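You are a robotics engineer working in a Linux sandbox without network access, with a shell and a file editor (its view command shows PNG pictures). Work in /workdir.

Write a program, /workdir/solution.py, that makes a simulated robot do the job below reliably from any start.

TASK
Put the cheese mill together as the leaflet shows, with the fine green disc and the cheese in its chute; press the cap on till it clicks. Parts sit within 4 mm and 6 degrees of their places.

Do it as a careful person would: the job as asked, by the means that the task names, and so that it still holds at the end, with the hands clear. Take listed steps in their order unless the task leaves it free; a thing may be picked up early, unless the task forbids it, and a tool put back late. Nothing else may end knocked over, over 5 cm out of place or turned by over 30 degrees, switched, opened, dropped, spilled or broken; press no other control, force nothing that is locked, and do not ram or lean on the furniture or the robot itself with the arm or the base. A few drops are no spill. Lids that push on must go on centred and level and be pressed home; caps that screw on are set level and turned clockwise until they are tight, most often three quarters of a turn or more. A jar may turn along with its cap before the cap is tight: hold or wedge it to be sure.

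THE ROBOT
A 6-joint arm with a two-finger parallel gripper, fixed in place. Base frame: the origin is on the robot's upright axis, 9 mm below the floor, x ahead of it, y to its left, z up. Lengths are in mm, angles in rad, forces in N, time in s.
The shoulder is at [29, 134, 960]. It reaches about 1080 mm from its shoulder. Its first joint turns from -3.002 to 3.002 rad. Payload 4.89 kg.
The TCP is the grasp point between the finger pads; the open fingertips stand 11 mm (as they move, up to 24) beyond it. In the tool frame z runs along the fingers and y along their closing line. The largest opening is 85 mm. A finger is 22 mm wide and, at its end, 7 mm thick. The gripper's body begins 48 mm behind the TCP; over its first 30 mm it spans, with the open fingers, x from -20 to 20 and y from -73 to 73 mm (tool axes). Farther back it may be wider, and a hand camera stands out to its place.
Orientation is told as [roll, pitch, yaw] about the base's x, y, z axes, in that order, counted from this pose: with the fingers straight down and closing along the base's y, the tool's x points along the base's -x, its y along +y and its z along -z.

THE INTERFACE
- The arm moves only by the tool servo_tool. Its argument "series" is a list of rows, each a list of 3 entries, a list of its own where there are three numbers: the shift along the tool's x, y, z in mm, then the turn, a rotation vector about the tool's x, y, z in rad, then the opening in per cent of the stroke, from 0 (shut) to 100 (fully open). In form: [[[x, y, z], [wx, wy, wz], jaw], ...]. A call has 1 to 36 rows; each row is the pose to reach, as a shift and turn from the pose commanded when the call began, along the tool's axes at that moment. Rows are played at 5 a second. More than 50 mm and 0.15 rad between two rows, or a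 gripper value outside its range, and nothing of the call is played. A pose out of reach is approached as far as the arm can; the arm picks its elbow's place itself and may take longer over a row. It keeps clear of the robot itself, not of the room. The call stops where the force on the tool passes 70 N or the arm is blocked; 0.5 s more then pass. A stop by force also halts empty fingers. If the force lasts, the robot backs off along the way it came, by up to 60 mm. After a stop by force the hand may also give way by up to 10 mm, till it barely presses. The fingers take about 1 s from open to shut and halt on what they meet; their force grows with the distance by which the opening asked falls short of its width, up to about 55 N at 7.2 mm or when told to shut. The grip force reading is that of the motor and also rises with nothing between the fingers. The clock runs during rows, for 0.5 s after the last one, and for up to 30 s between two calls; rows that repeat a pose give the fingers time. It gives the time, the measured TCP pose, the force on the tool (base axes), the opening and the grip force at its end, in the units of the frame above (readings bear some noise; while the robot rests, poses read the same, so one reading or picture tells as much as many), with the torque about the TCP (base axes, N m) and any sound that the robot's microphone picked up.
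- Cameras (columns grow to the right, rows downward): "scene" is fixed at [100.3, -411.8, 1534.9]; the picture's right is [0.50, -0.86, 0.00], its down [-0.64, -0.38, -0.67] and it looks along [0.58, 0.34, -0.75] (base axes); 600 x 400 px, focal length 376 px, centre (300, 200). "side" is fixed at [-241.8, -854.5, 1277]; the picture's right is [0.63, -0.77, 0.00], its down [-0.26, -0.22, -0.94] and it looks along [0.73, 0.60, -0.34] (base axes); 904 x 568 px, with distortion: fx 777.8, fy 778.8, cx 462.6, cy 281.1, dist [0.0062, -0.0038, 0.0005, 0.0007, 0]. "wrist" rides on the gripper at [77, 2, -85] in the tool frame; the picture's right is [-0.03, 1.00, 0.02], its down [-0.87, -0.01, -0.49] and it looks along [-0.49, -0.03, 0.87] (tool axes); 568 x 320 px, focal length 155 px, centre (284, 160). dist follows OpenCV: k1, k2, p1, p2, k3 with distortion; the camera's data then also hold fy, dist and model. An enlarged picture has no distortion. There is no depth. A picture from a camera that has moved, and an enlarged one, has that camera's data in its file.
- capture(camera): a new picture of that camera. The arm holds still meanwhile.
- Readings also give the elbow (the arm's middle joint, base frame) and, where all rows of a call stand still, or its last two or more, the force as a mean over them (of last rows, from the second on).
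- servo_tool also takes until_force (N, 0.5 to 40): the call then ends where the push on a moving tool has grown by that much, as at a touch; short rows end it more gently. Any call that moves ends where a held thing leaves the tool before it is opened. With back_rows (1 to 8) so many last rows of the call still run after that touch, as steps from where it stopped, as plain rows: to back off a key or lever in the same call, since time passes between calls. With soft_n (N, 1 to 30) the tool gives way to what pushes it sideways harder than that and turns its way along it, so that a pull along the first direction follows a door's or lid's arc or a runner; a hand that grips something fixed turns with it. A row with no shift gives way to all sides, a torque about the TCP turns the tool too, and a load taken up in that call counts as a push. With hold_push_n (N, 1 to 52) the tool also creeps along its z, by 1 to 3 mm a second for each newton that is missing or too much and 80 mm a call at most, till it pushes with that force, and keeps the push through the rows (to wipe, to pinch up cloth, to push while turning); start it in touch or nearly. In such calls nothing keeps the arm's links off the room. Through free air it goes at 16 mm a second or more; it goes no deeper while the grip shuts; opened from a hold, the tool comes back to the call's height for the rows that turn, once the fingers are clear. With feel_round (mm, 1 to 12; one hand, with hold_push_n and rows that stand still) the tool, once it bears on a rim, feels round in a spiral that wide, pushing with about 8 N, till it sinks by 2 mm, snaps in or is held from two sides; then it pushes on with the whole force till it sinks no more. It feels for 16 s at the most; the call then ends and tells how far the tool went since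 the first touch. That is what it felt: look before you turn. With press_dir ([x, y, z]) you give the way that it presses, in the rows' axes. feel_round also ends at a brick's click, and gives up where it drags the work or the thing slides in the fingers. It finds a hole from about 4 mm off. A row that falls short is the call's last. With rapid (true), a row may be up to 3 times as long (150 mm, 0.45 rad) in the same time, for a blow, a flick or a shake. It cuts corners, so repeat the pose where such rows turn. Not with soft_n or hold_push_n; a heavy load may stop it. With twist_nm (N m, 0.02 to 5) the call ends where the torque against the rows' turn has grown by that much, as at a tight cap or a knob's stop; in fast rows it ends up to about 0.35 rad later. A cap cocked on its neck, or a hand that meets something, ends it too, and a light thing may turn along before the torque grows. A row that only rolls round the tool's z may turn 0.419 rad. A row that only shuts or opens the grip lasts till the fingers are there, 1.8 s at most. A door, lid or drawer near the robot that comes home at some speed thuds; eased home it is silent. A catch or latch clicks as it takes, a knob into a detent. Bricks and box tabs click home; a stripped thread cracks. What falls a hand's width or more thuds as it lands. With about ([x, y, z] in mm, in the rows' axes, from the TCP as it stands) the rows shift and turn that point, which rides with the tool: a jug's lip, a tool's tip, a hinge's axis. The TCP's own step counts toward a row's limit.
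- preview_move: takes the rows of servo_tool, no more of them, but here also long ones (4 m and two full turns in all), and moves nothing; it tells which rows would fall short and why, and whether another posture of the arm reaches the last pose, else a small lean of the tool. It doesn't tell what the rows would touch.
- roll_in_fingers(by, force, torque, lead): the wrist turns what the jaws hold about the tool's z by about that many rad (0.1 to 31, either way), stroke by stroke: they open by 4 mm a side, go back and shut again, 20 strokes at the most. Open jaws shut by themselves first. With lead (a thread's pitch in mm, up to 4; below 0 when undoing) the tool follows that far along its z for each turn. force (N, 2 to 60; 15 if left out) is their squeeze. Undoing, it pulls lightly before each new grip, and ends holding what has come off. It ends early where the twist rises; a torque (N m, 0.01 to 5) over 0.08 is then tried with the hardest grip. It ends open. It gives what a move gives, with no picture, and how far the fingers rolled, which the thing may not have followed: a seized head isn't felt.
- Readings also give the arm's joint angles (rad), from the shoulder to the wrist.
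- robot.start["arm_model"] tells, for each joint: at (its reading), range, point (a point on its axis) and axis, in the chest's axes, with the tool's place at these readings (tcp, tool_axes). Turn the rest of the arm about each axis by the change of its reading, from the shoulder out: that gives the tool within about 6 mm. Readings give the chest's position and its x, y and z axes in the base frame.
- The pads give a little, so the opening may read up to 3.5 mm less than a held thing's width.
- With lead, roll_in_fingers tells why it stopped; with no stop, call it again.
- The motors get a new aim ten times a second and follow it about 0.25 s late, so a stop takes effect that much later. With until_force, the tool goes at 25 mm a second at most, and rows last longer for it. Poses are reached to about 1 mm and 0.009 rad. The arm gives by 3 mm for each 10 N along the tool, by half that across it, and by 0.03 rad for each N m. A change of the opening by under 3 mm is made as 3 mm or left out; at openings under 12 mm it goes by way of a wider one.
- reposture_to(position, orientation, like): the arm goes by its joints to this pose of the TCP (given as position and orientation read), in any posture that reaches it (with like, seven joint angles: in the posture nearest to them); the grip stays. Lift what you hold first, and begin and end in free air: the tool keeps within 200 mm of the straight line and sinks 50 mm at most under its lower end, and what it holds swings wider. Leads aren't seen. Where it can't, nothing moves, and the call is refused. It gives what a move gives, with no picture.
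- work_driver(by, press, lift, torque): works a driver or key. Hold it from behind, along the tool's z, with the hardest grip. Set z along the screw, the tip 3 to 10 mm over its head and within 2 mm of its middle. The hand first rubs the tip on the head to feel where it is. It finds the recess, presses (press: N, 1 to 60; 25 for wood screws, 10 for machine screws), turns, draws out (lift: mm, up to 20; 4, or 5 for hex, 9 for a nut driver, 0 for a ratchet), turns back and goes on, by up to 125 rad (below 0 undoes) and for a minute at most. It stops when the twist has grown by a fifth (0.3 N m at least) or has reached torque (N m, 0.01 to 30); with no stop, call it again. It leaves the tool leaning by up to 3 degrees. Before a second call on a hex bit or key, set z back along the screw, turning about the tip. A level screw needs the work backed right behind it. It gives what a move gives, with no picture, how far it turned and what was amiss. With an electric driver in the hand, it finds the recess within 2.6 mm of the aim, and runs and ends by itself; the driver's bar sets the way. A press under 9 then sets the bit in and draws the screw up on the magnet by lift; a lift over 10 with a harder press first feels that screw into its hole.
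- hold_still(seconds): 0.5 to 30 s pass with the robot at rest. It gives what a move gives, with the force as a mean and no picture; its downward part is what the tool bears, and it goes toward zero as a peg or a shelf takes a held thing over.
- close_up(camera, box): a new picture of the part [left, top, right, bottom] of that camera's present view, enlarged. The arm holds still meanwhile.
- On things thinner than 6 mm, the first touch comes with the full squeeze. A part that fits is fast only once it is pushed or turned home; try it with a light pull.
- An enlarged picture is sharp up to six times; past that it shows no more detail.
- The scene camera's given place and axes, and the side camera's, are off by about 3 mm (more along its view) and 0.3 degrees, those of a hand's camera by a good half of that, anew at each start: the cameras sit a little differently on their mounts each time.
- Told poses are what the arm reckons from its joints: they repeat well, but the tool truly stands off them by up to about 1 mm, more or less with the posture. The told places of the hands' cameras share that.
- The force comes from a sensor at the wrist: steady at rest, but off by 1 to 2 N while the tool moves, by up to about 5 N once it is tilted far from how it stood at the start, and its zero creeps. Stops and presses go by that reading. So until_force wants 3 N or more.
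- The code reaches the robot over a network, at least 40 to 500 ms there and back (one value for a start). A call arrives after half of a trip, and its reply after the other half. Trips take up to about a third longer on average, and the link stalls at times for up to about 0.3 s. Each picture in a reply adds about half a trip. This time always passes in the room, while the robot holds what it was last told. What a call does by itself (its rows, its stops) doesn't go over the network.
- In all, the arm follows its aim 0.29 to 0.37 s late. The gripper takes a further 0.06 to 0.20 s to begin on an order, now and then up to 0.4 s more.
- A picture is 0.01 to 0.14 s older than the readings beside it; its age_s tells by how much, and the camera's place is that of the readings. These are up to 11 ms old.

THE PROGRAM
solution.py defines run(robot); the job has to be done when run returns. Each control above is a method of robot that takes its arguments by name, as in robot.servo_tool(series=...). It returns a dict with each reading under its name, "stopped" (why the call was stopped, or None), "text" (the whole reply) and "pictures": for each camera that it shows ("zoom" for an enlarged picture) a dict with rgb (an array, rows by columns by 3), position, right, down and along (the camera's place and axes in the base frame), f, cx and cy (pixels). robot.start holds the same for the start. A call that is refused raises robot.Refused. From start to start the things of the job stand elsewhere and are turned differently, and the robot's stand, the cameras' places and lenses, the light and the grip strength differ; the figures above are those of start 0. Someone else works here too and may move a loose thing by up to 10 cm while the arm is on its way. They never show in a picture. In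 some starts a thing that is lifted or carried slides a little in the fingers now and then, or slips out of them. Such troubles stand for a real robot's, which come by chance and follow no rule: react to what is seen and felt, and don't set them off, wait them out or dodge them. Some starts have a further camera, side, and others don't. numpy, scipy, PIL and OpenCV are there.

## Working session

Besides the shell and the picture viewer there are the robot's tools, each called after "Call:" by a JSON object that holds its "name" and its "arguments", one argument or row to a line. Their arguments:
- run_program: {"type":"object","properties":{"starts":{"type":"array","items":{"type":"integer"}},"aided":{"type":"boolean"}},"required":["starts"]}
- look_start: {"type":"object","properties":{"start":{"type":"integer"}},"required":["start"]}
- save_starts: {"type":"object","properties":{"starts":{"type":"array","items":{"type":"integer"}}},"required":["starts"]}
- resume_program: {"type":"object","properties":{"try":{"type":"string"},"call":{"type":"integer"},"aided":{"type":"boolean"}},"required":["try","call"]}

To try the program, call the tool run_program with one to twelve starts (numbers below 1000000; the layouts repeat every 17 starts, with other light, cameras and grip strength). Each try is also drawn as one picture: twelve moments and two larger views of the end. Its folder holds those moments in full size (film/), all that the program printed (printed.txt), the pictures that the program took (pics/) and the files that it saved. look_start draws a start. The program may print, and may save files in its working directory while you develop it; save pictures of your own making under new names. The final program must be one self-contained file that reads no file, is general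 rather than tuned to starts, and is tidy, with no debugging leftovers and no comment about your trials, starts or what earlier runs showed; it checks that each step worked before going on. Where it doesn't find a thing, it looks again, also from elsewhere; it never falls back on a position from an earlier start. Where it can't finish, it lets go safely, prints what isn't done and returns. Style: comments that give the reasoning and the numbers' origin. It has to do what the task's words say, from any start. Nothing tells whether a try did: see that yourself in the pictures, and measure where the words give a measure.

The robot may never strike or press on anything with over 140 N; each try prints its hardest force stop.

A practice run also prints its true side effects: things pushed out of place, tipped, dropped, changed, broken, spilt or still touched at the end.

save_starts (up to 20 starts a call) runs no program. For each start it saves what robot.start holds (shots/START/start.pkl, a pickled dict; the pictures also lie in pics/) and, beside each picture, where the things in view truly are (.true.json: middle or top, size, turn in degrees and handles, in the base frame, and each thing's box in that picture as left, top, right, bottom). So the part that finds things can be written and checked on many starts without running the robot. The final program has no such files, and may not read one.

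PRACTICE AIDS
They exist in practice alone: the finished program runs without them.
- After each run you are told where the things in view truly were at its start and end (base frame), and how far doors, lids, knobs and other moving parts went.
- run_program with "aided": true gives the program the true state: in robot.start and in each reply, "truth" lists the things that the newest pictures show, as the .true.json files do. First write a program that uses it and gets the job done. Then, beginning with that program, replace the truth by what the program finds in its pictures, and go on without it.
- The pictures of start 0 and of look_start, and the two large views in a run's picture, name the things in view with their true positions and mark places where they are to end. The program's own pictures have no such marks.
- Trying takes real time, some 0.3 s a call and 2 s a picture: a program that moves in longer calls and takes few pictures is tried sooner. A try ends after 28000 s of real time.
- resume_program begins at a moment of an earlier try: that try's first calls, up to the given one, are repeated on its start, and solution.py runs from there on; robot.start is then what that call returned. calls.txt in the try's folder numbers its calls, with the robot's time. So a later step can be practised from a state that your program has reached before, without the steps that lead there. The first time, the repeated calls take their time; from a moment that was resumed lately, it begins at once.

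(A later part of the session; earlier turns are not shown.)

View /workdir/pics/m0.png

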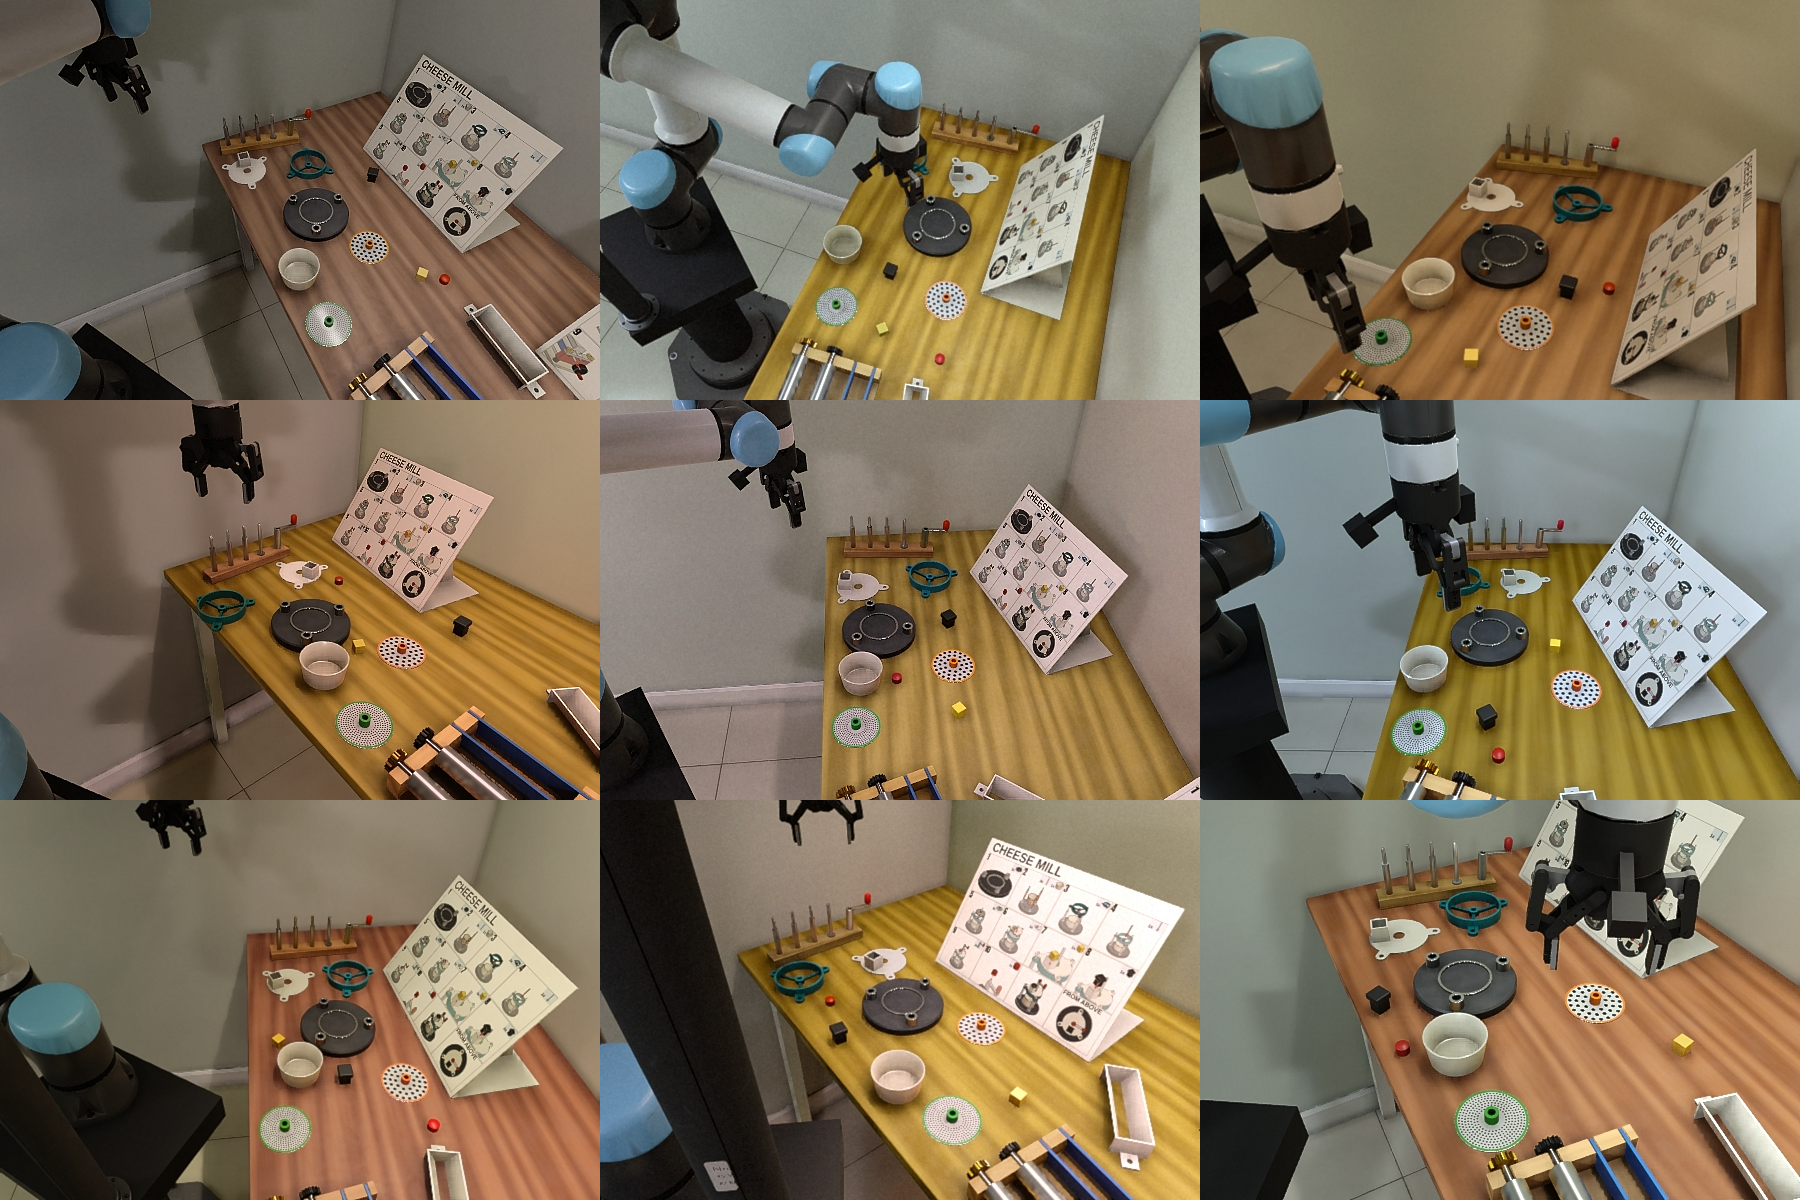

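View /workdir/pics/m1.png

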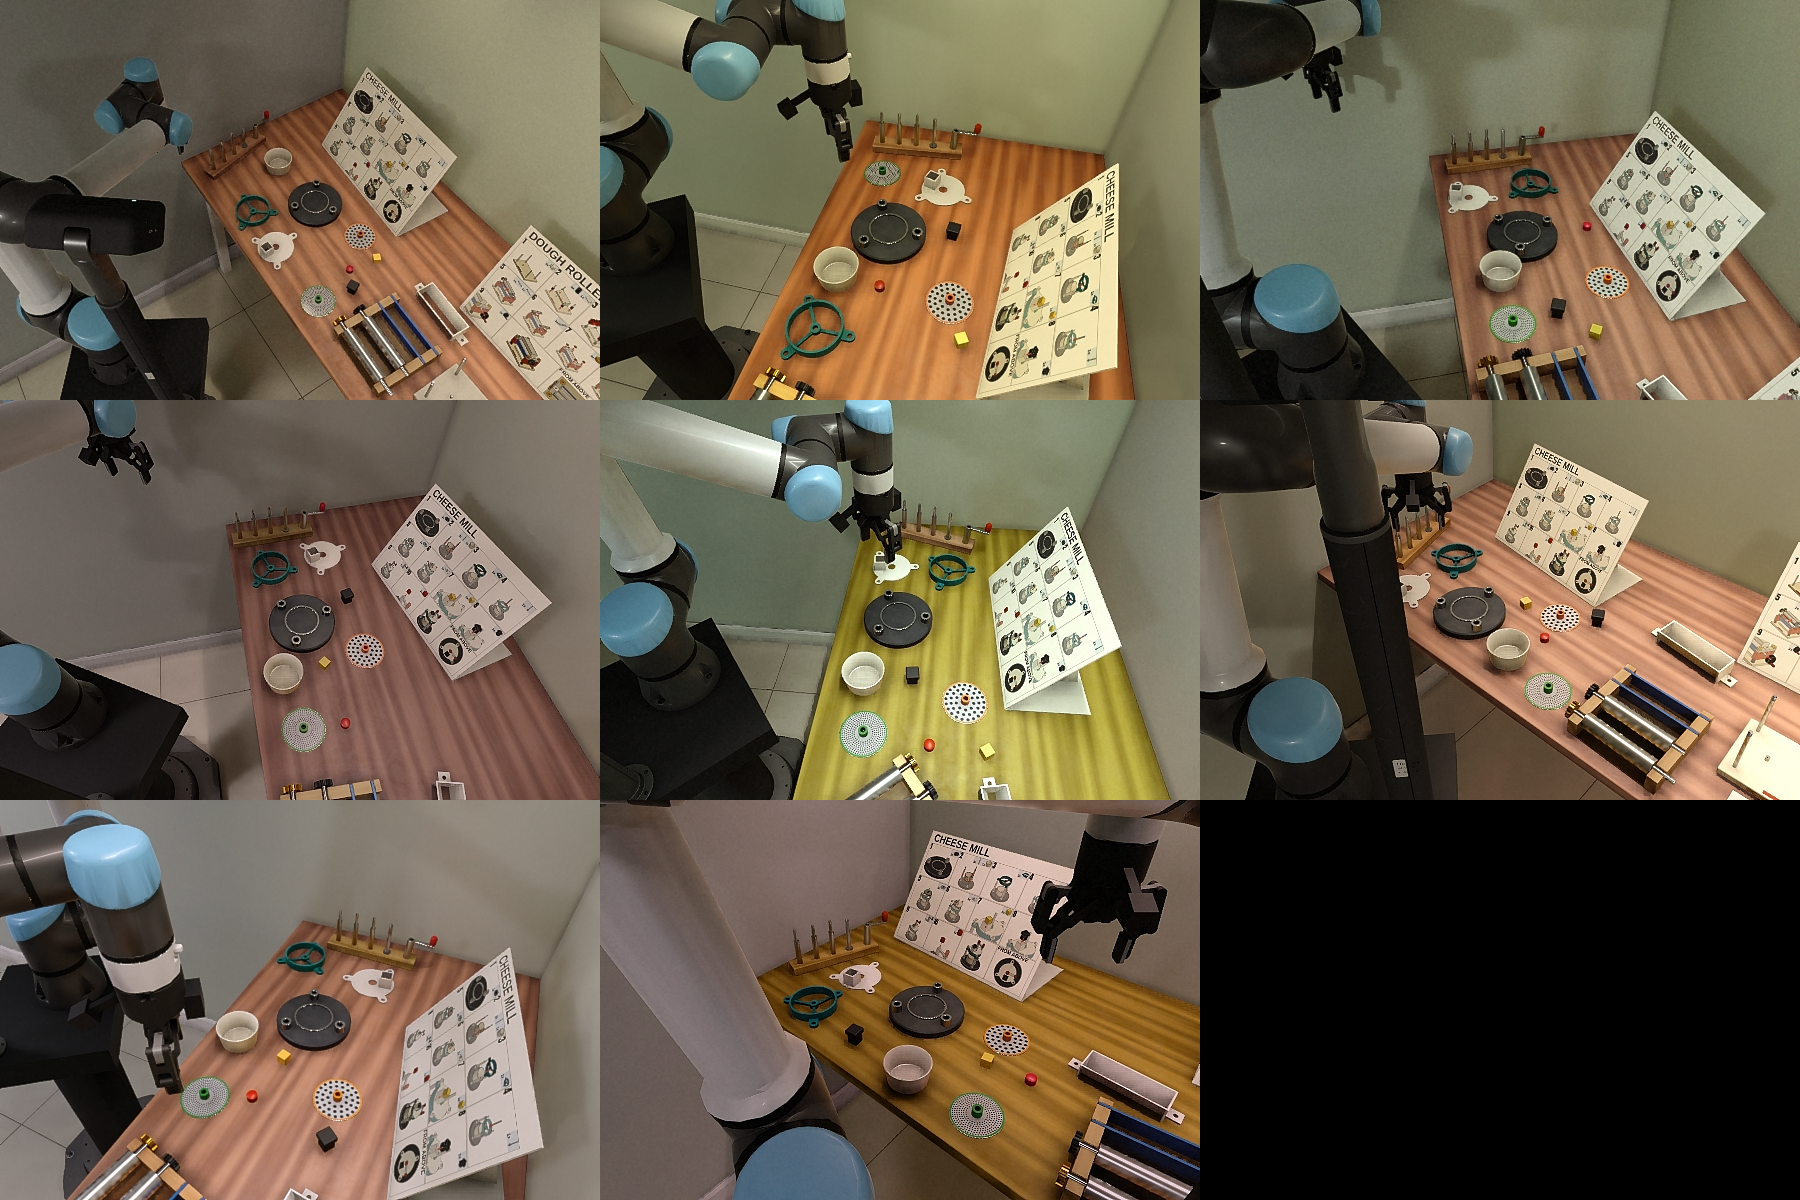

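```bash
cd /workdir; cat > solution.py <<'E'
import numpy as np
def run(robot):
    for cam,box in [('side',[570,125,840,390]),('side',[620,135,760,235]),('side',[690,170,830,270]),('side',[590,195,730,295]),('side',[650,220,790,320]),('side',[570,240,710,340]),('side',[630,280,770,380]),
      ('side',[345,195,505,295]),('side',[340,250,440,315]),('side',[430,255,530,320]),('side',[410,285,540,365]),('side',[380,335,510,455]),('side',[560,280,690,420])]:
        r=robot.close_up(camera=cam,box=box)
        p=r['pictures']['zoom']
        print(r['text'],p['rgb'].shape,{k:v for k,v in p.items() if k!='rgb'})
E
```

```text
(no output)
```

Call:
{"name": "run_program", "arguments": {
  "starts": [0],
  "aided": true
}}

```text
start 0: the program ran to its end; ended at 2 s after 13 calls; force stops 0; side effects: none; picture: runs/002_start0/film.png
truly, at the start (base frame, mm): cheese mill base middle [682.0, -121.0, 768.0], turned -119.0 degrees; mill leg middle [783.0, 249.0, 812.0], turned 174.0 degrees; mill leg middle [817.0, 215.0, 812.0], turned -95.0 degrees; mill leg middle [850.0, 181.0, 812.0], turned 127.0 degrees; catch cup middle [499.0, -175.0, 773.0], turned -124.0 degrees; mill housing middle [830.0, -3.0, 760.0], turned 68.0 degrees; mill spindle middle [884.0, 146.0, 809.0], turned 166.0 degrees; fine shredding disc middle [430.0, -290.0, 758.0], turned -105.0 degrees; mill lid middle [722.0, 132.0, 767.0], turned 138.0 degrees; cheese cube middle [642.0, -426.0, 760.0], turned 2.0 degrees; cheese pusher middle [886.0, -197.0, 767.0], turned -167.0 degrees; mill crank middle [943.0, 86.0, 814.0], turned -46.0 degrees; spindle cap middle [659.0, -476.0, 757.0], turned 63.0 degrees
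truly, at the end (base frame, mm): cheese mill base middle [682.0, -121.0, 768.0], turned -119.0 degrees; mill leg middle [783.0, 249.0, 812.0], turned 174.0 degrees; mill leg middle [817.0, 215.0, 812.0], turned -95.0 degrees; mill leg middle [850.0, 181.0, 812.0], turned 127.0 degrees; catch cup middle [499.0, -175.0, 773.0], turned -124.0 degrees; mill housing middle [830.0, -3.0, 760.0], turned 68.0 degrees; mill spindle middle [884.0, 146.0, 809.0], turned 166.0 degrees; fine shredding disc middle [430.0, -290.0, 758.0], turned -105.0 degrees; mill lid middle [722.0, 132.0, 767.0], turned 138.0 degrees; cheese cube middle [642.0, -426.0, 760.0], turned 2.0 degrees; cheese pusher middle [886.0, -197.0, 767.0], turned -167.0 degrees; mill crank middle [943.0, 86.0, 814.0], turned -46.0 degrees; spindle cap middle [659.0, -476.0, 757.0], turned 63.0 degrees
 array([-0.2637, -0.2163, -0.94  ]), 'along': array([ 0.7268,  0.5962, -0.3411]), 'f': 4446.1, 'cx': -1017.4, 'cy': 348.8, 'age_s': 0.092}
5.72 times; it has an f, cx and cy of its own (571, 904, 3) {'position': array([-241.8, -854.5, 1277. ]), 'right': array([ 0.6343, -0.7731,  0.    ]), 'down': array([-0.2637, -0.2163, -0.94  ]), 'along': array([ 0.7268,  0.5962, -0.3411]), 'f': 4446.1, 'cx': -561.2, 'cy': 234.4, 'age_s': 0.095}
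5.72 times; it has an f, cx and cy of its own (571, 904, 3) {'position': array([-241.8, -854.5, 1277. ]), 'right': array([ 0.6343, -0.7731,  0.    ]), 'down': array([-0.2637, -0.2163, -0.94  ]), 'along': array([ 0.7268,  0.5962, -0.3411]), 'f': 4446.1, 'cx': -903.2, 'cy': 6.6, 'age_s': 0.072}
5.65 times; it has an f, cx and cy of its own (571, 904, 3) {'position': array([-241.8, -854.5, 1277. ]), 'right': array([ 0.6343, -0.7731,  0.    ]), 'down': array([-0.2637, -0.2163, -0.94  ]), 'along': array([ 0.7268,  0.5962, -0.3411]), 'f': 4393.8, 'cx': 664.2, 'cy': 488.9, 'age_s': 0.115}
8.79 times; it has an f, cx and cy of its own (571, 904, 3) {'position': array([-241.8, -854.5, 1277. ]), 'right': array([ 0.6343, -0.7731,  0.    ]), 'down': array([-0.2637, -0.2163, -0.94  ]), 'along': array([ 0.7268,  0.5962, -0.3411]), 'f': 6836.3, 'cx': 1090.2, 'cy': 273.2, 'age_s': 0.082}
8.79 times; it has an f, cx and cy of its own (571, 904, 3) {'position': array([-241.8, -854.5, 1277. ]), 'right': array([ 0.6343, -0.7731,  0.    ]), 'down': array([-0.2637, -0.2163, -0.94  ]), 'along': array([ 0.7268,  0.5962, -0.3411]), 'f': 6836.3, 'cx': 298.9, 'cy': 228.9, 'age_s': 0.126}
6.95 times; it has an f, cx and cy of its own (571, 904, 3) {'position': array([-241.8, -854.5, 1277. ]), 'right': array([ 0.6343, -0.7731,  0.    ]), 'down': array([-0.2637, -0.2163, -0.94  ]), 'along': array([ 0.7268,  0.5962, -0.3411]), 'f': 5408.4, 'cx': 365.7, 'cy': -19.6, 'age_s': 0.102}
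4.76 times; it has an f, cx and cy of its own (571, 904, 3) {'position': array([-241.8, -854.5, 1277. ]), 'right': array([ 0.6343, -0.7731,  0.    ]), 'down': array([-0.2637, -0.2163, -0.94  ]), 'along': array([ 0.7268,  0.5962, -0.3411]), 'f': 3706.2, 'cx': 535.8, 'cy': -256.6, 'age_s': 0.079}
4.08 times; it has an f, cx and cy of its own (571, 904, 3) {'position': array([-241.8, -854.5, 1277. ]), 'right': array([ 0.6343, -0.7731,  0.    ]), 'down': array([-0.2637, -0.2163, -0.94  ]), 'along': array([ 0.7268,  0.5962, -0.3411]), 'f': 3175.5, 'cx': -210.6, 'cy': 4.6, 'age_s': 0.113}
```

```bash
cd /workdir; ls -R runs/002_start0; cat runs/002_start0/calls.txt | head
```

```text
runs/002_start0:
calls.txt
film
film.png
pics
printed.txt
solution.py

runs/002_start0/film:
00_0s.png
01_0s.png
02_0s.png
03_0s.png
04_0s.png
05_0s.png
06_2s.png
07_2s.png
08_2s.png
09_2s.png
10_2s.png
11_2s.png

runs/002_start0/pics:
000_scene.json
000_scene.png
000_side.json
000_side.png
000_wrist.json
000_wrist.png
001_zoom.json
001_zoom.png
002_zoom.json
002_zoom.png
003_zoom.json
003_zoom.png
004_zoom.json
004_zoom.png
005_zoom.json
005_zoom.png
006_zoom.json
006_zoom.png
007_zoom.json
007_zoom.png
008_zoom.json
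008_zoom.png
009_zoom.json
009_zoom.png
010_zoom.json
010_zoom.png
011_zoom.json
011_zoom.png
012_zoom.json
012_zoom.png
013_zoom.json
013_zoom.png
1 0.1 s close_up
2 0.2 s close_up
3 0.3 s close_up
4 0.4 s close_up
5 0.5 s close_up
6 0.8 s close_up
7 0.9 s close_up
8 1.0 s close_up
9 1.1 s close_up
10 1.2 s close_up
```

View /workdir/runs/002_start0/film.png

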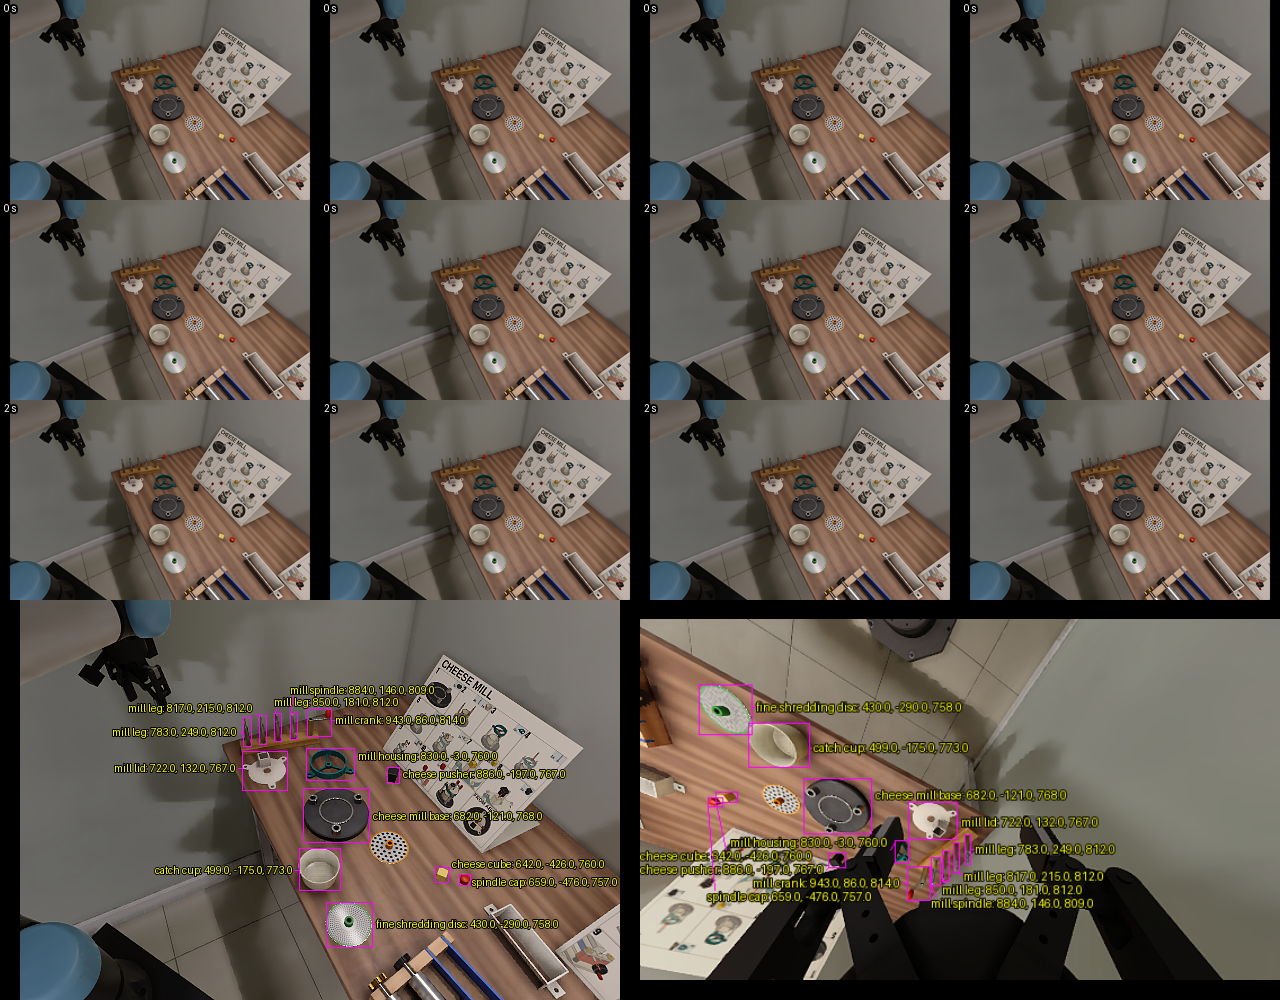

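```bash
cd /workdir; cat > mont.py <<'E'
import sys
from PIL import Image, ImageDraw
def mont(files,out,cols=2,w=None):
    ims=[Image.open(f).convert('RGB') for f in files]
    if w: ims=[i.resize((w,int(i.height*w/i.width)),Image.LANCZOS) for i in ims]
    W=max(i.width for i in ims);H=max(i.height for i in ims)
    rows=(len(ims)+cols-1)//cols
    M=Image.new('RGB',(W*cols,H*rows))
    for j,i in enumerate(ims):
        ImageDraw.Draw(i).text((3,3),files[j].split('/')[-1],fill=(255,255,0))
        M.paste(i,(j%cols*W,j//cols*H))
    M.save(out)
if __name__=='__main__':
    mont(sys.argv[4:],sys.argv[1],int(sys.argv[2]),int(sys.argv[3]))
E
P=runs/002_start0/pics; python3 mont.py pics/a.png 2 0 $P/00[2-7]_zoom.png;  python3 mont.py pics/b.png 2 0 $P/00[89]_zoom.png $P/01?_zoom.png
```

```text
(no output)
```

View /workdir/pics/a.png

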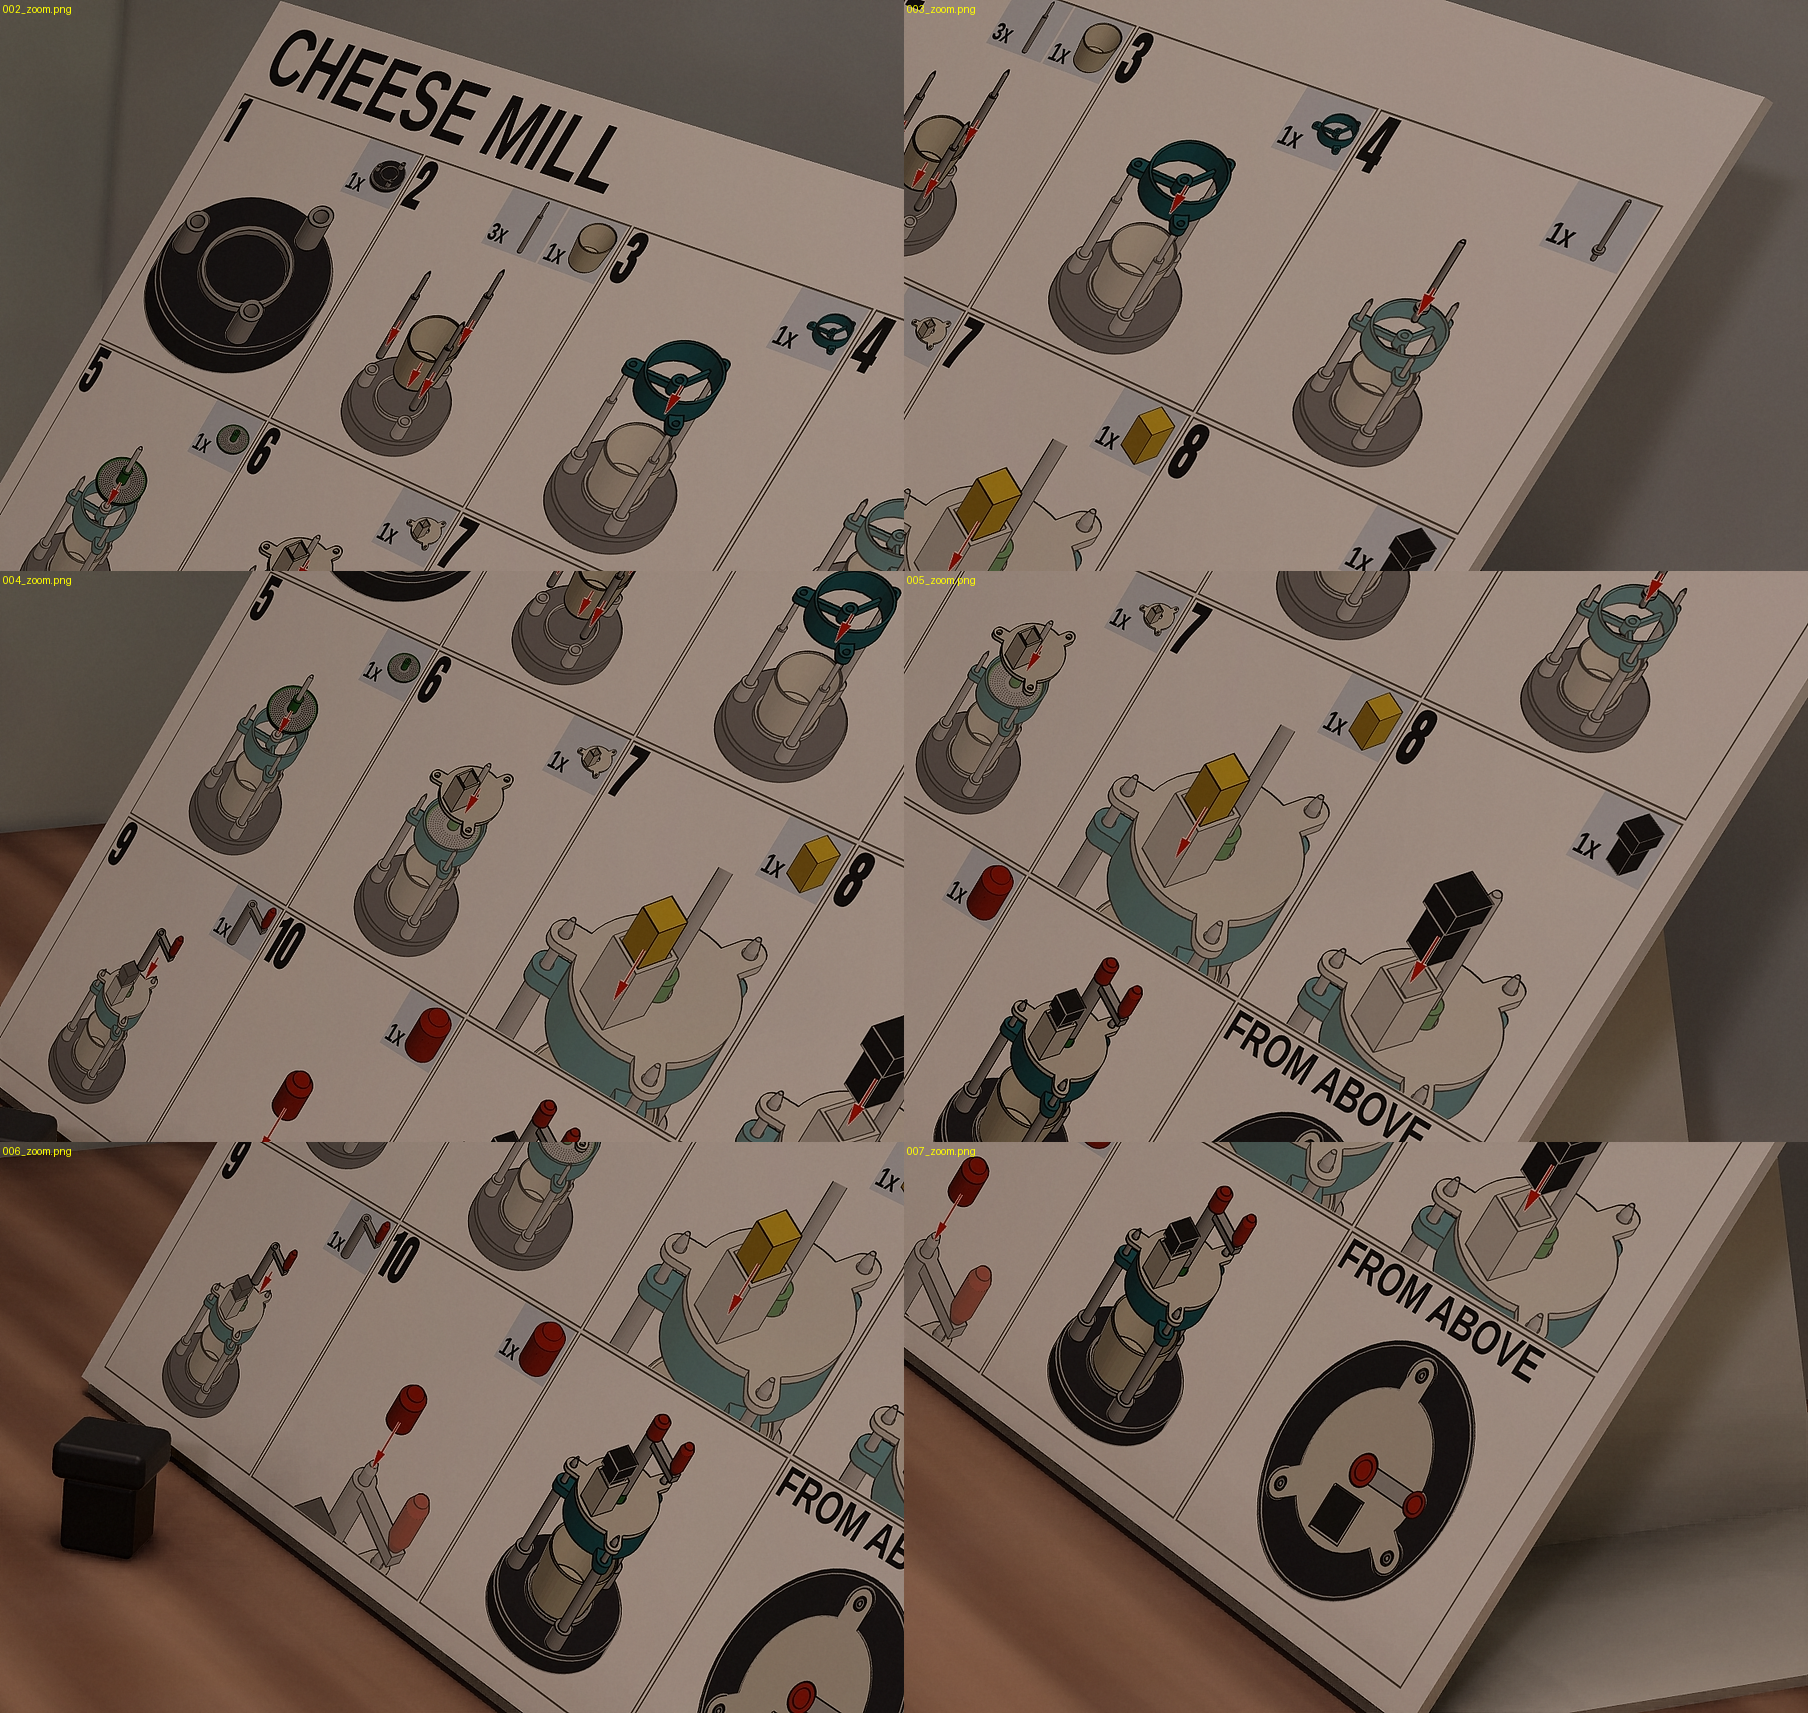

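View /workdir/pics/b.png

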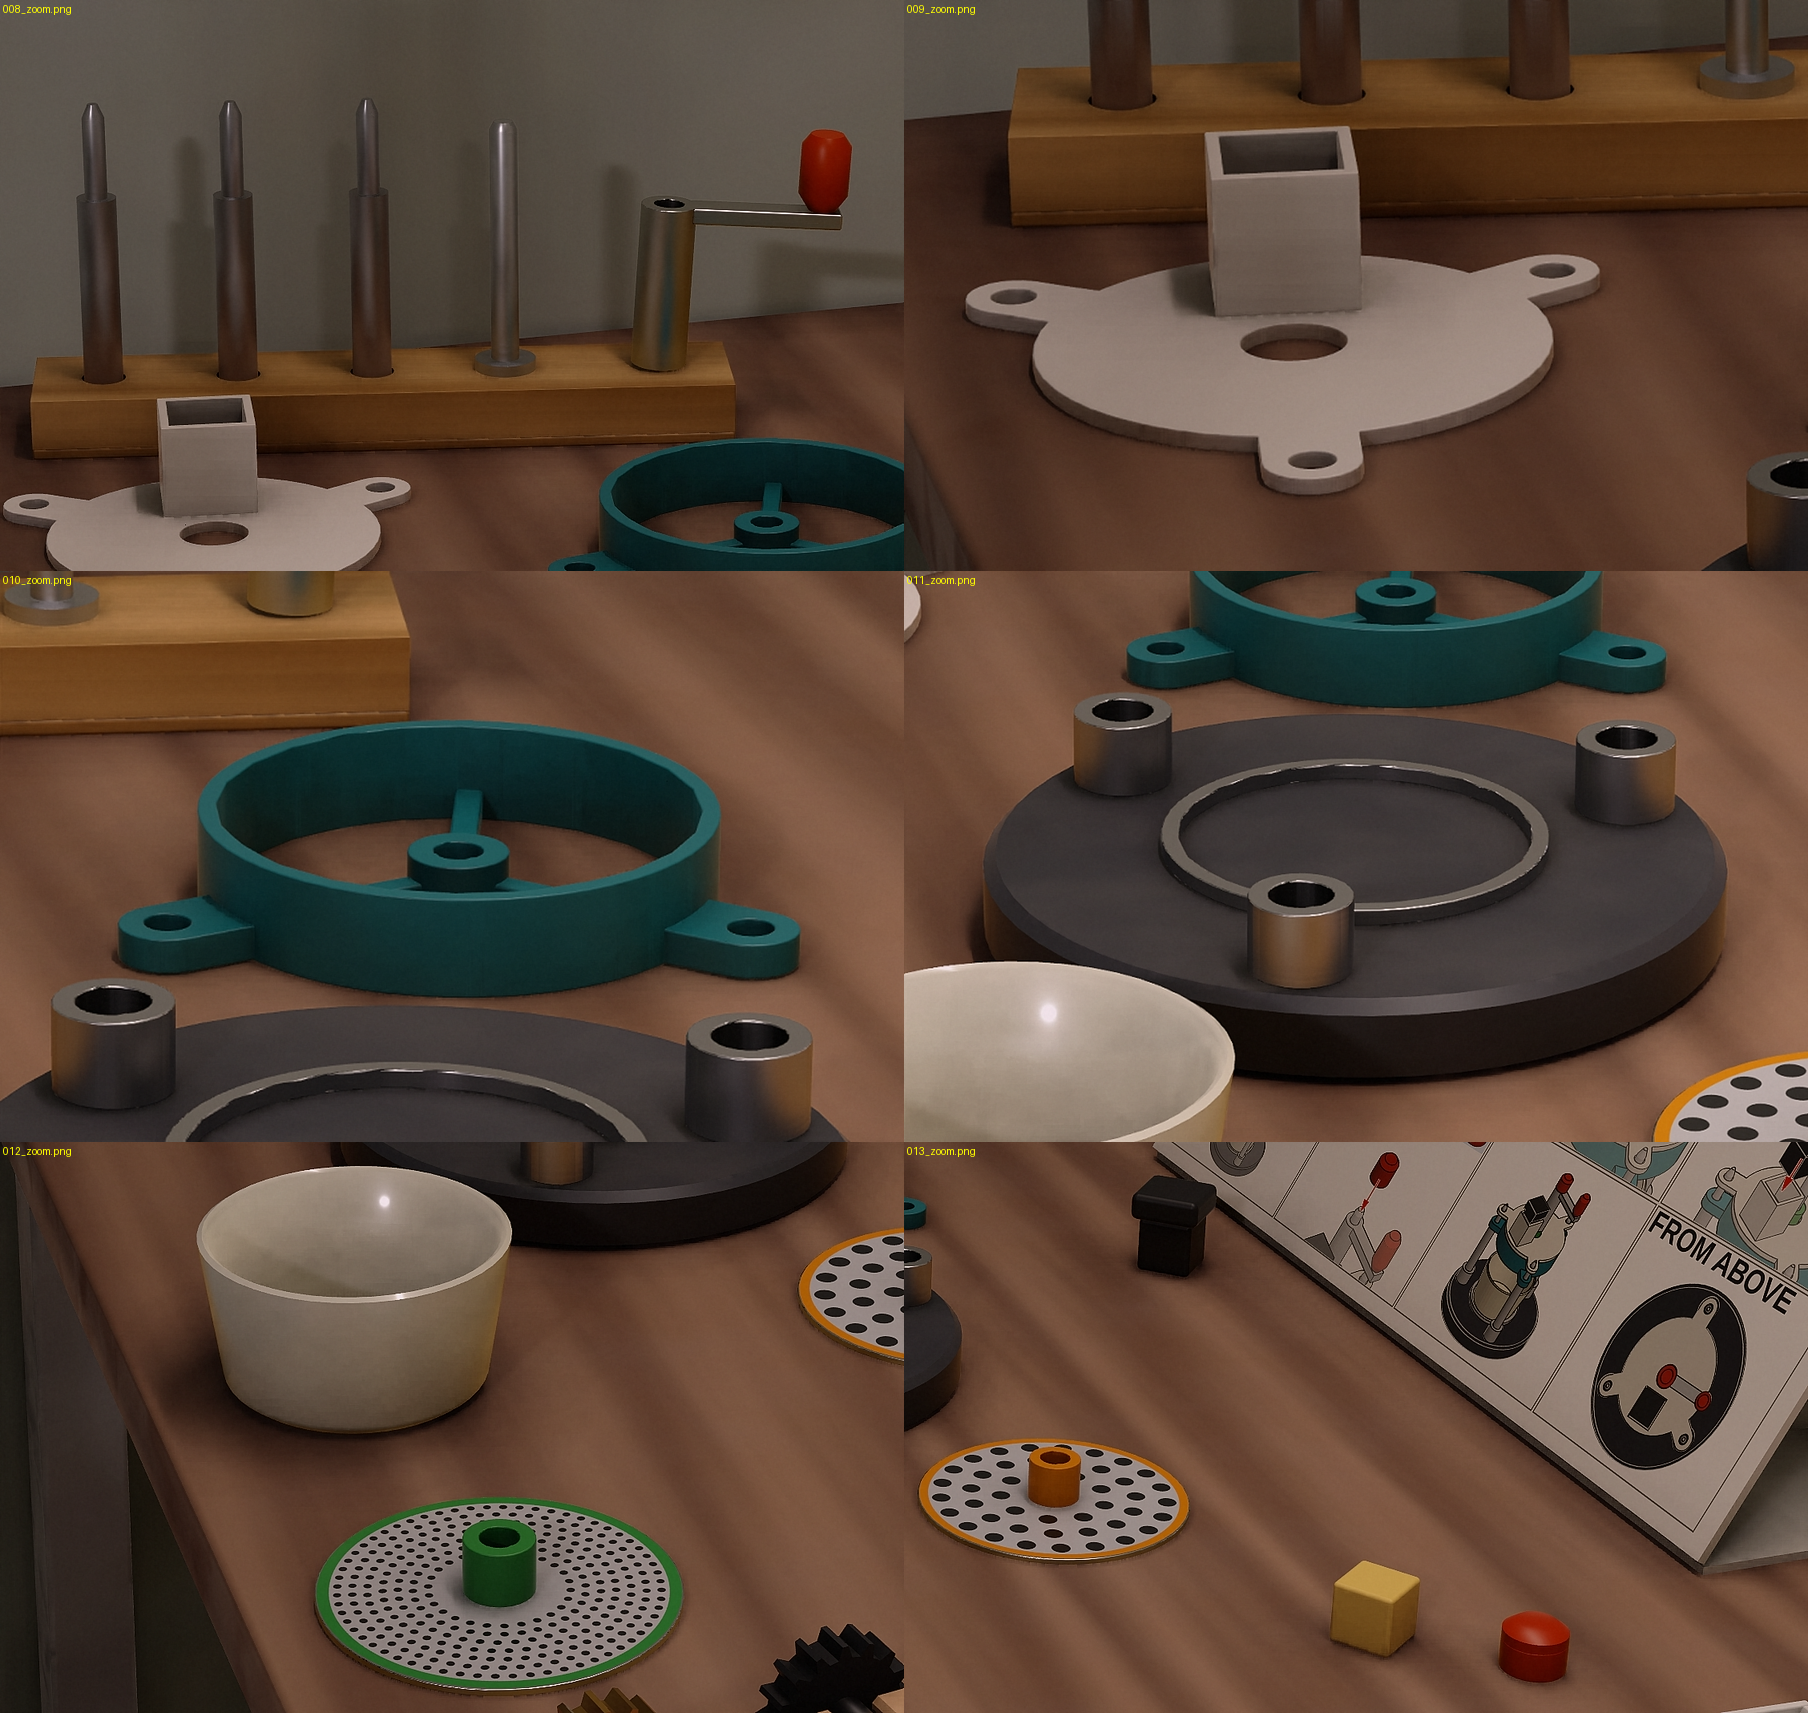

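```bash
mkdir -p /workdir/dev; cd /workdir; cat > dev/mini.py <<'E'
import numpy as np, pickle, time, os
from scipy.spatial.transform import Rotation as Rot
DOWN=np.diag([-1.,1,-1])
def rz(a): return Rot.from_rotvec([0,0,a]).as_matrix()
def ry(a): return Rot.from_rotvec([0,a,0]).as_matrix()
def rx(a): return Rot.from_rotvec([a,0,0]).as_matrix()
class Arm:
    def __init__(s,robot):
        s.robot=robot; s.take(robot.start); s.cp=s.p.copy(); s.cR=s.R.copy(); s.jaw=100
    def take(s,r):
        s.r=r; s.p=np.array(r['position'],float); s.R=Rot.from_euler('xyz',r['orientation']).as_matrix()@DOWN
    def go(s,p,R=None,jaw=None,step=40,hold=0,**kw):
        R=s.cR if R is None else R
        if jaw is not None: s.jaw=jaw
        d=s.cR.T@(np.array(p,float)-s.cp); w=Rot.from_matrix(s.cR.T@R).as_rotvec()
        n=int(max(1,np.ceil(np.linalg.norm(d)/step),np.ceil(np.linalg.norm(w)/.14)))
        rows=[[list(d*k/n),list(w*k/n),s.jaw] for k in list(range(1,n+1))+[n]*hold]
        t=time.time(); r=s.robot.servo_tool(series=rows,**kw); s.take(r)
        s.cp=np.array(p,float); s.cR=R
        print('go',np.round(p,1),'err',np.round(s.p-p,2),np.round(Rot.from_matrix(s.R@R.T).as_rotvec(),4),'F',r['wrist_force'],r['ft_torque'],r['opening'],r['finger_force'],r['stopped'],'t',r['time'],'real %.1f'%(time.time()-t),list(r['pictures']))
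        if r['stopped']: s.cp=s.p.copy()
        return r
    def shot(s,P,rad):
        c=s.robot.capture(camera='wrist')['pictures']['wrist']
        d=np.array(P)-c['position']; z=d@c['along']; u=c['cx']+c['f']*(d@c['right'])/z; v=c['cy']+c['f']*(d@c['down'])/z; h=max(27,rad*c['f']/z)
        return s.robot.close_up(camera='wrist',box=[int(max(0,u-h*1.775)),int(max(0,v-h)),int(min(568,u+h*1.775)),int(min(320,v+h))])
E
cat dev/mini.py - > solution.py <<'E'
def run(robot):
    print(os.getcwd(),os.listdir('.'),os.path.exists('/workdir/dev/mini.py'))
    a=Arm(robot)
    T={t['name']:t for t in robot.start['truth']} if isinstance(robot.start['truth'],list) else {t['name']:t for t in robot.start['truth']['things']}
    first=True
    for name,rad,h,yaws in [('cheese mill base',95,110,[0,-1.2,-2.4,1.2]),('mill housing',75,80,[0,-1.57,1.57]),('mill lid',75,70,[1.57,0,-1.2]),('catch cup',55,60,[0,1.57]),('fine shredding disc',55,60,[0,1.57]),('cheese cube',20,40,[0,1.57]),('spindle cap',20,40,[0,-1.57]),('cheese pusher',30,40,[0,-1.57])]:
        c=np.array(T[name]['centre']); top=T[name]['foot_top_z'][1]
        a.go([a.cp[0],a.cp[1],950]); a.go([c[0],c[1],950])
        for y in yaws:
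            R=rz(y)@DOWN
            p=np.array([c[0],c[1],top+h])-R[:,0]*(45 if rad>50 else 15)
            r=a.go(p,R,hold=2)
            z=a.shot(c,rad)
            if first: print(r['text'],r.keys(),z.keys()); first=False
    a.go([a.cp[0],a.cp[1],950])
    for c in [(817,215,825),(884,146,815),(930,100,815)]:
        for y in [0.8,-0.3]:
            R=rz(y)@DOWN
            a.go(np.array([c[0],c[1],920])+R[:,0]*10,R,hold=2); a.shot(c,55)
    a.go([600,0,1000],DOWN)
    for j in [100,60,30,12,0]:
        a.go(a.cp,jaw=j,hold=3); robot.capture(camera='wrist')
E
```

```text
(no output)
```

Call:
{"name": "run_program", "arguments": {
  "starts": [0],
  "aided": true
}}

```text
start 0: the program crashed; ended at 31 s after 30 calls; force stops 0; side effects: none; picture: runs/003_start0/film.png
truly, at the start (base frame, mm): cheese mill base middle [682.0, -121.0, 768.0], turned -119.0 degrees; mill leg middle [783.0, 249.0, 812.0], turned 174.0 degrees; mill leg middle [817.0, 215.0, 812.0], turned -95.0 degrees; mill leg middle [850.0, 181.0, 812.0], turned 127.0 degrees; catch cup middle [499.0, -175.0, 773.0], turned -124.0 degrees; mill housing middle [830.0, -3.0, 760.0], turned 68.0 degrees; mill spindle middle [884.0, 146.0, 809.0], turned 166.0 degrees; fine shredding disc middle [430.0, -290.0, 758.0], turned -105.0 degrees; mill lid middle [722.0, 132.0, 767.0], turned 138.0 degrees; cheese cube middle [642.0, -426.0, 760.0], turned 2.0 degrees; cheese pusher middle [886.0, -197.0, 767.0], turned -167.0 degrees; mill crank middle [943.0, 86.0, 814.0], turned -46.0 degrees; spindle cap middle [659.0, -476.0, 757.0], turned 63.0 degrees
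truly, at the end (base frame, mm): cheese mill base middle [682.0, -121.0, 768.0], turned -119.0 degrees; mill leg middle [783.0, 249.0, 812.0], turned 174.0 degrees; mill leg middle [817.0, 215.0, 812.0], turned -95.0 degrees; mill leg middle [850.0, 181.0, 812.0], turned 127.0 degrees; catch cup middle [499.0, -175.0, 773.0], turned -124.0 degrees; mill housing middle [830.0, -3.0, 760.0], turned 68.0 degrees; mill spindle middle [884.0, 146.0, 809.0], turned 166.0 degrees; fine shredding disc middle [430.0, -290.0, 758.0], turned -105.0 degrees; mill lid middle [722.0, 132.0, 767.0], turned 138.0 degrees; cheese cube middle [642.0, -426.0, 760.0], turned 2.0 degrees; cheese pusher middle [886.0, -197.0, 767.0], turned -167.0 degrees; mill crank middle [943.0, 86.0, 814.0], turned -46.0 degrees; spindle cap middle [659.0, -476.0, 757.0], turned 63.0 degrees; cheese mill leaflet middle [962.0, -361.0, 890.0], turned -123.0 degrees; parts block middle [853.0, 178.0, 775.0], turned -46.0 degrees; coarse shredding disc middle [659.0, -285.0, 758.0], turned -132.0 degrees

go [ 698.3 -162.9  897. ] err [-0.81 -0.36  0.2 ] [-0.0011 -0.0026 -0.001 ] F [0.0, 0.7, -0.6] [-0.09, 0.0, -0.01] 85.1 0.1 None t 9.2 real 1.1 []
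go [ 648.8 -151.4  897. ] err [-0.22 -0.4   0.1 ] [-0.0001 -0.0028 -0.002 ] F [0.5, 0.4, -0.8] [-0.05, 0.06, 0.0] 85.1 0.0 None t 12.4 real 1.2 []
go [698.3 -79.1 897. ] err [-30.21 -43.84   0.2 ] [2.000e-04 5.000e-03 1.607e+00] F [-0.8, -0.3, -0.6] [0.04, -0.12, -0.01] 85.1 0.1 None t 15.2 real 1.0 []
go [698.3 -79.1 950. ] err [-30.31 -43.84   0.5 ] [-0.0019  0.0041  1.607 ] F [-0.1, 0.0, -1.1] [0.01, -0.03, -0.01] 85.1 0.0 None t 16.5 real 0.5 []
go [830.  -3. 950.] err [-1.725e+02 -1.057e+02 -1.000e-01] [ 0.0063 -0.0082  1.615 ] F [-0.1, 0.0, -0.6] [0.01, -0.02, -0.01] 85.1 0.1 None t 17.5 real 0.4 []
go [875.  -3. 851.] err [-217.5 -105.9   98.8] [ 7.000e-04 -1.310e-02  2.815e+00] F [0.1, 0.2, -0.4] [-0.02, 0.0, -0.01] 85.1 0.0 None t 18.5 real 0.5 []
go [830. -48. 851.] err [-173.14  -62.2    98.3 ] [ 0.0072  0.008  -1.8982] F [-0.2, 0.3, -0.8] [-0.04, -0.04, 0.0] 85.1 0.0 None t 19.6 real 0.4 []
go [830.  42. 851.] err [ -88.14 -181.2    98.3 ] [ 0.0118  0.0056 -1.9   ] F [-0.4, 0.3, -1.1] [-0.05, -0.05, -0.01] 85.1 0.0 None t 25.6 real 2.3 []
go [830.  42. 950.] err [ -88.54 -182.     98.5 ] [ 0.0114  0.0081 -1.9   ] F [-0.1, 0.2, -0.3] [-0.02, 0.0, -0.02] 85.1 0.2 None t 27.2 real 0.6 []
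go [722. 132. 950.] err [ 139.6 -198.9   99.6] [ 0.0105  0.0075 -1.9   ] F [-0.2, -0.6, -0.3] [0.08, -0.05, 0.0] 85.1 0.1 None t 28.8 real 0.6 []
go [722. 177. 855.] err [ 182.56 -257.7   100.1 ] [ 0.0114  0.0081 -1.9   ] F [0.0, -0.1, 0.3] [0.02, 0.0, 0.0] 85.1 0.1 None t 30.6 real 0.8 []
Traceback (most recent call last):
  File "solution.py", line 39, in run
    z=a.shot(c,rad)
  File "solution.py", line 26, in shot
    return s.robot.close_up(camera='wrist',box=[int(max(0,u-h*1.775)),int(max(0,v-h)),int(min(568,u+h*1.775)),int(min(320,v+h))])
           ~~~~~~~~~~~~~~~~^^^^^^^^^^^^^^^^^^^^^^^^^^^^^^^^^^^^^^^^^^^^^^^^^^^^^^^^^^^^^^^^^^^^^^^^^^^^^^^^^^^^^^^^^^^^^^^^^^^^^^
Refused: -45 is not a number from 0 to 320
```

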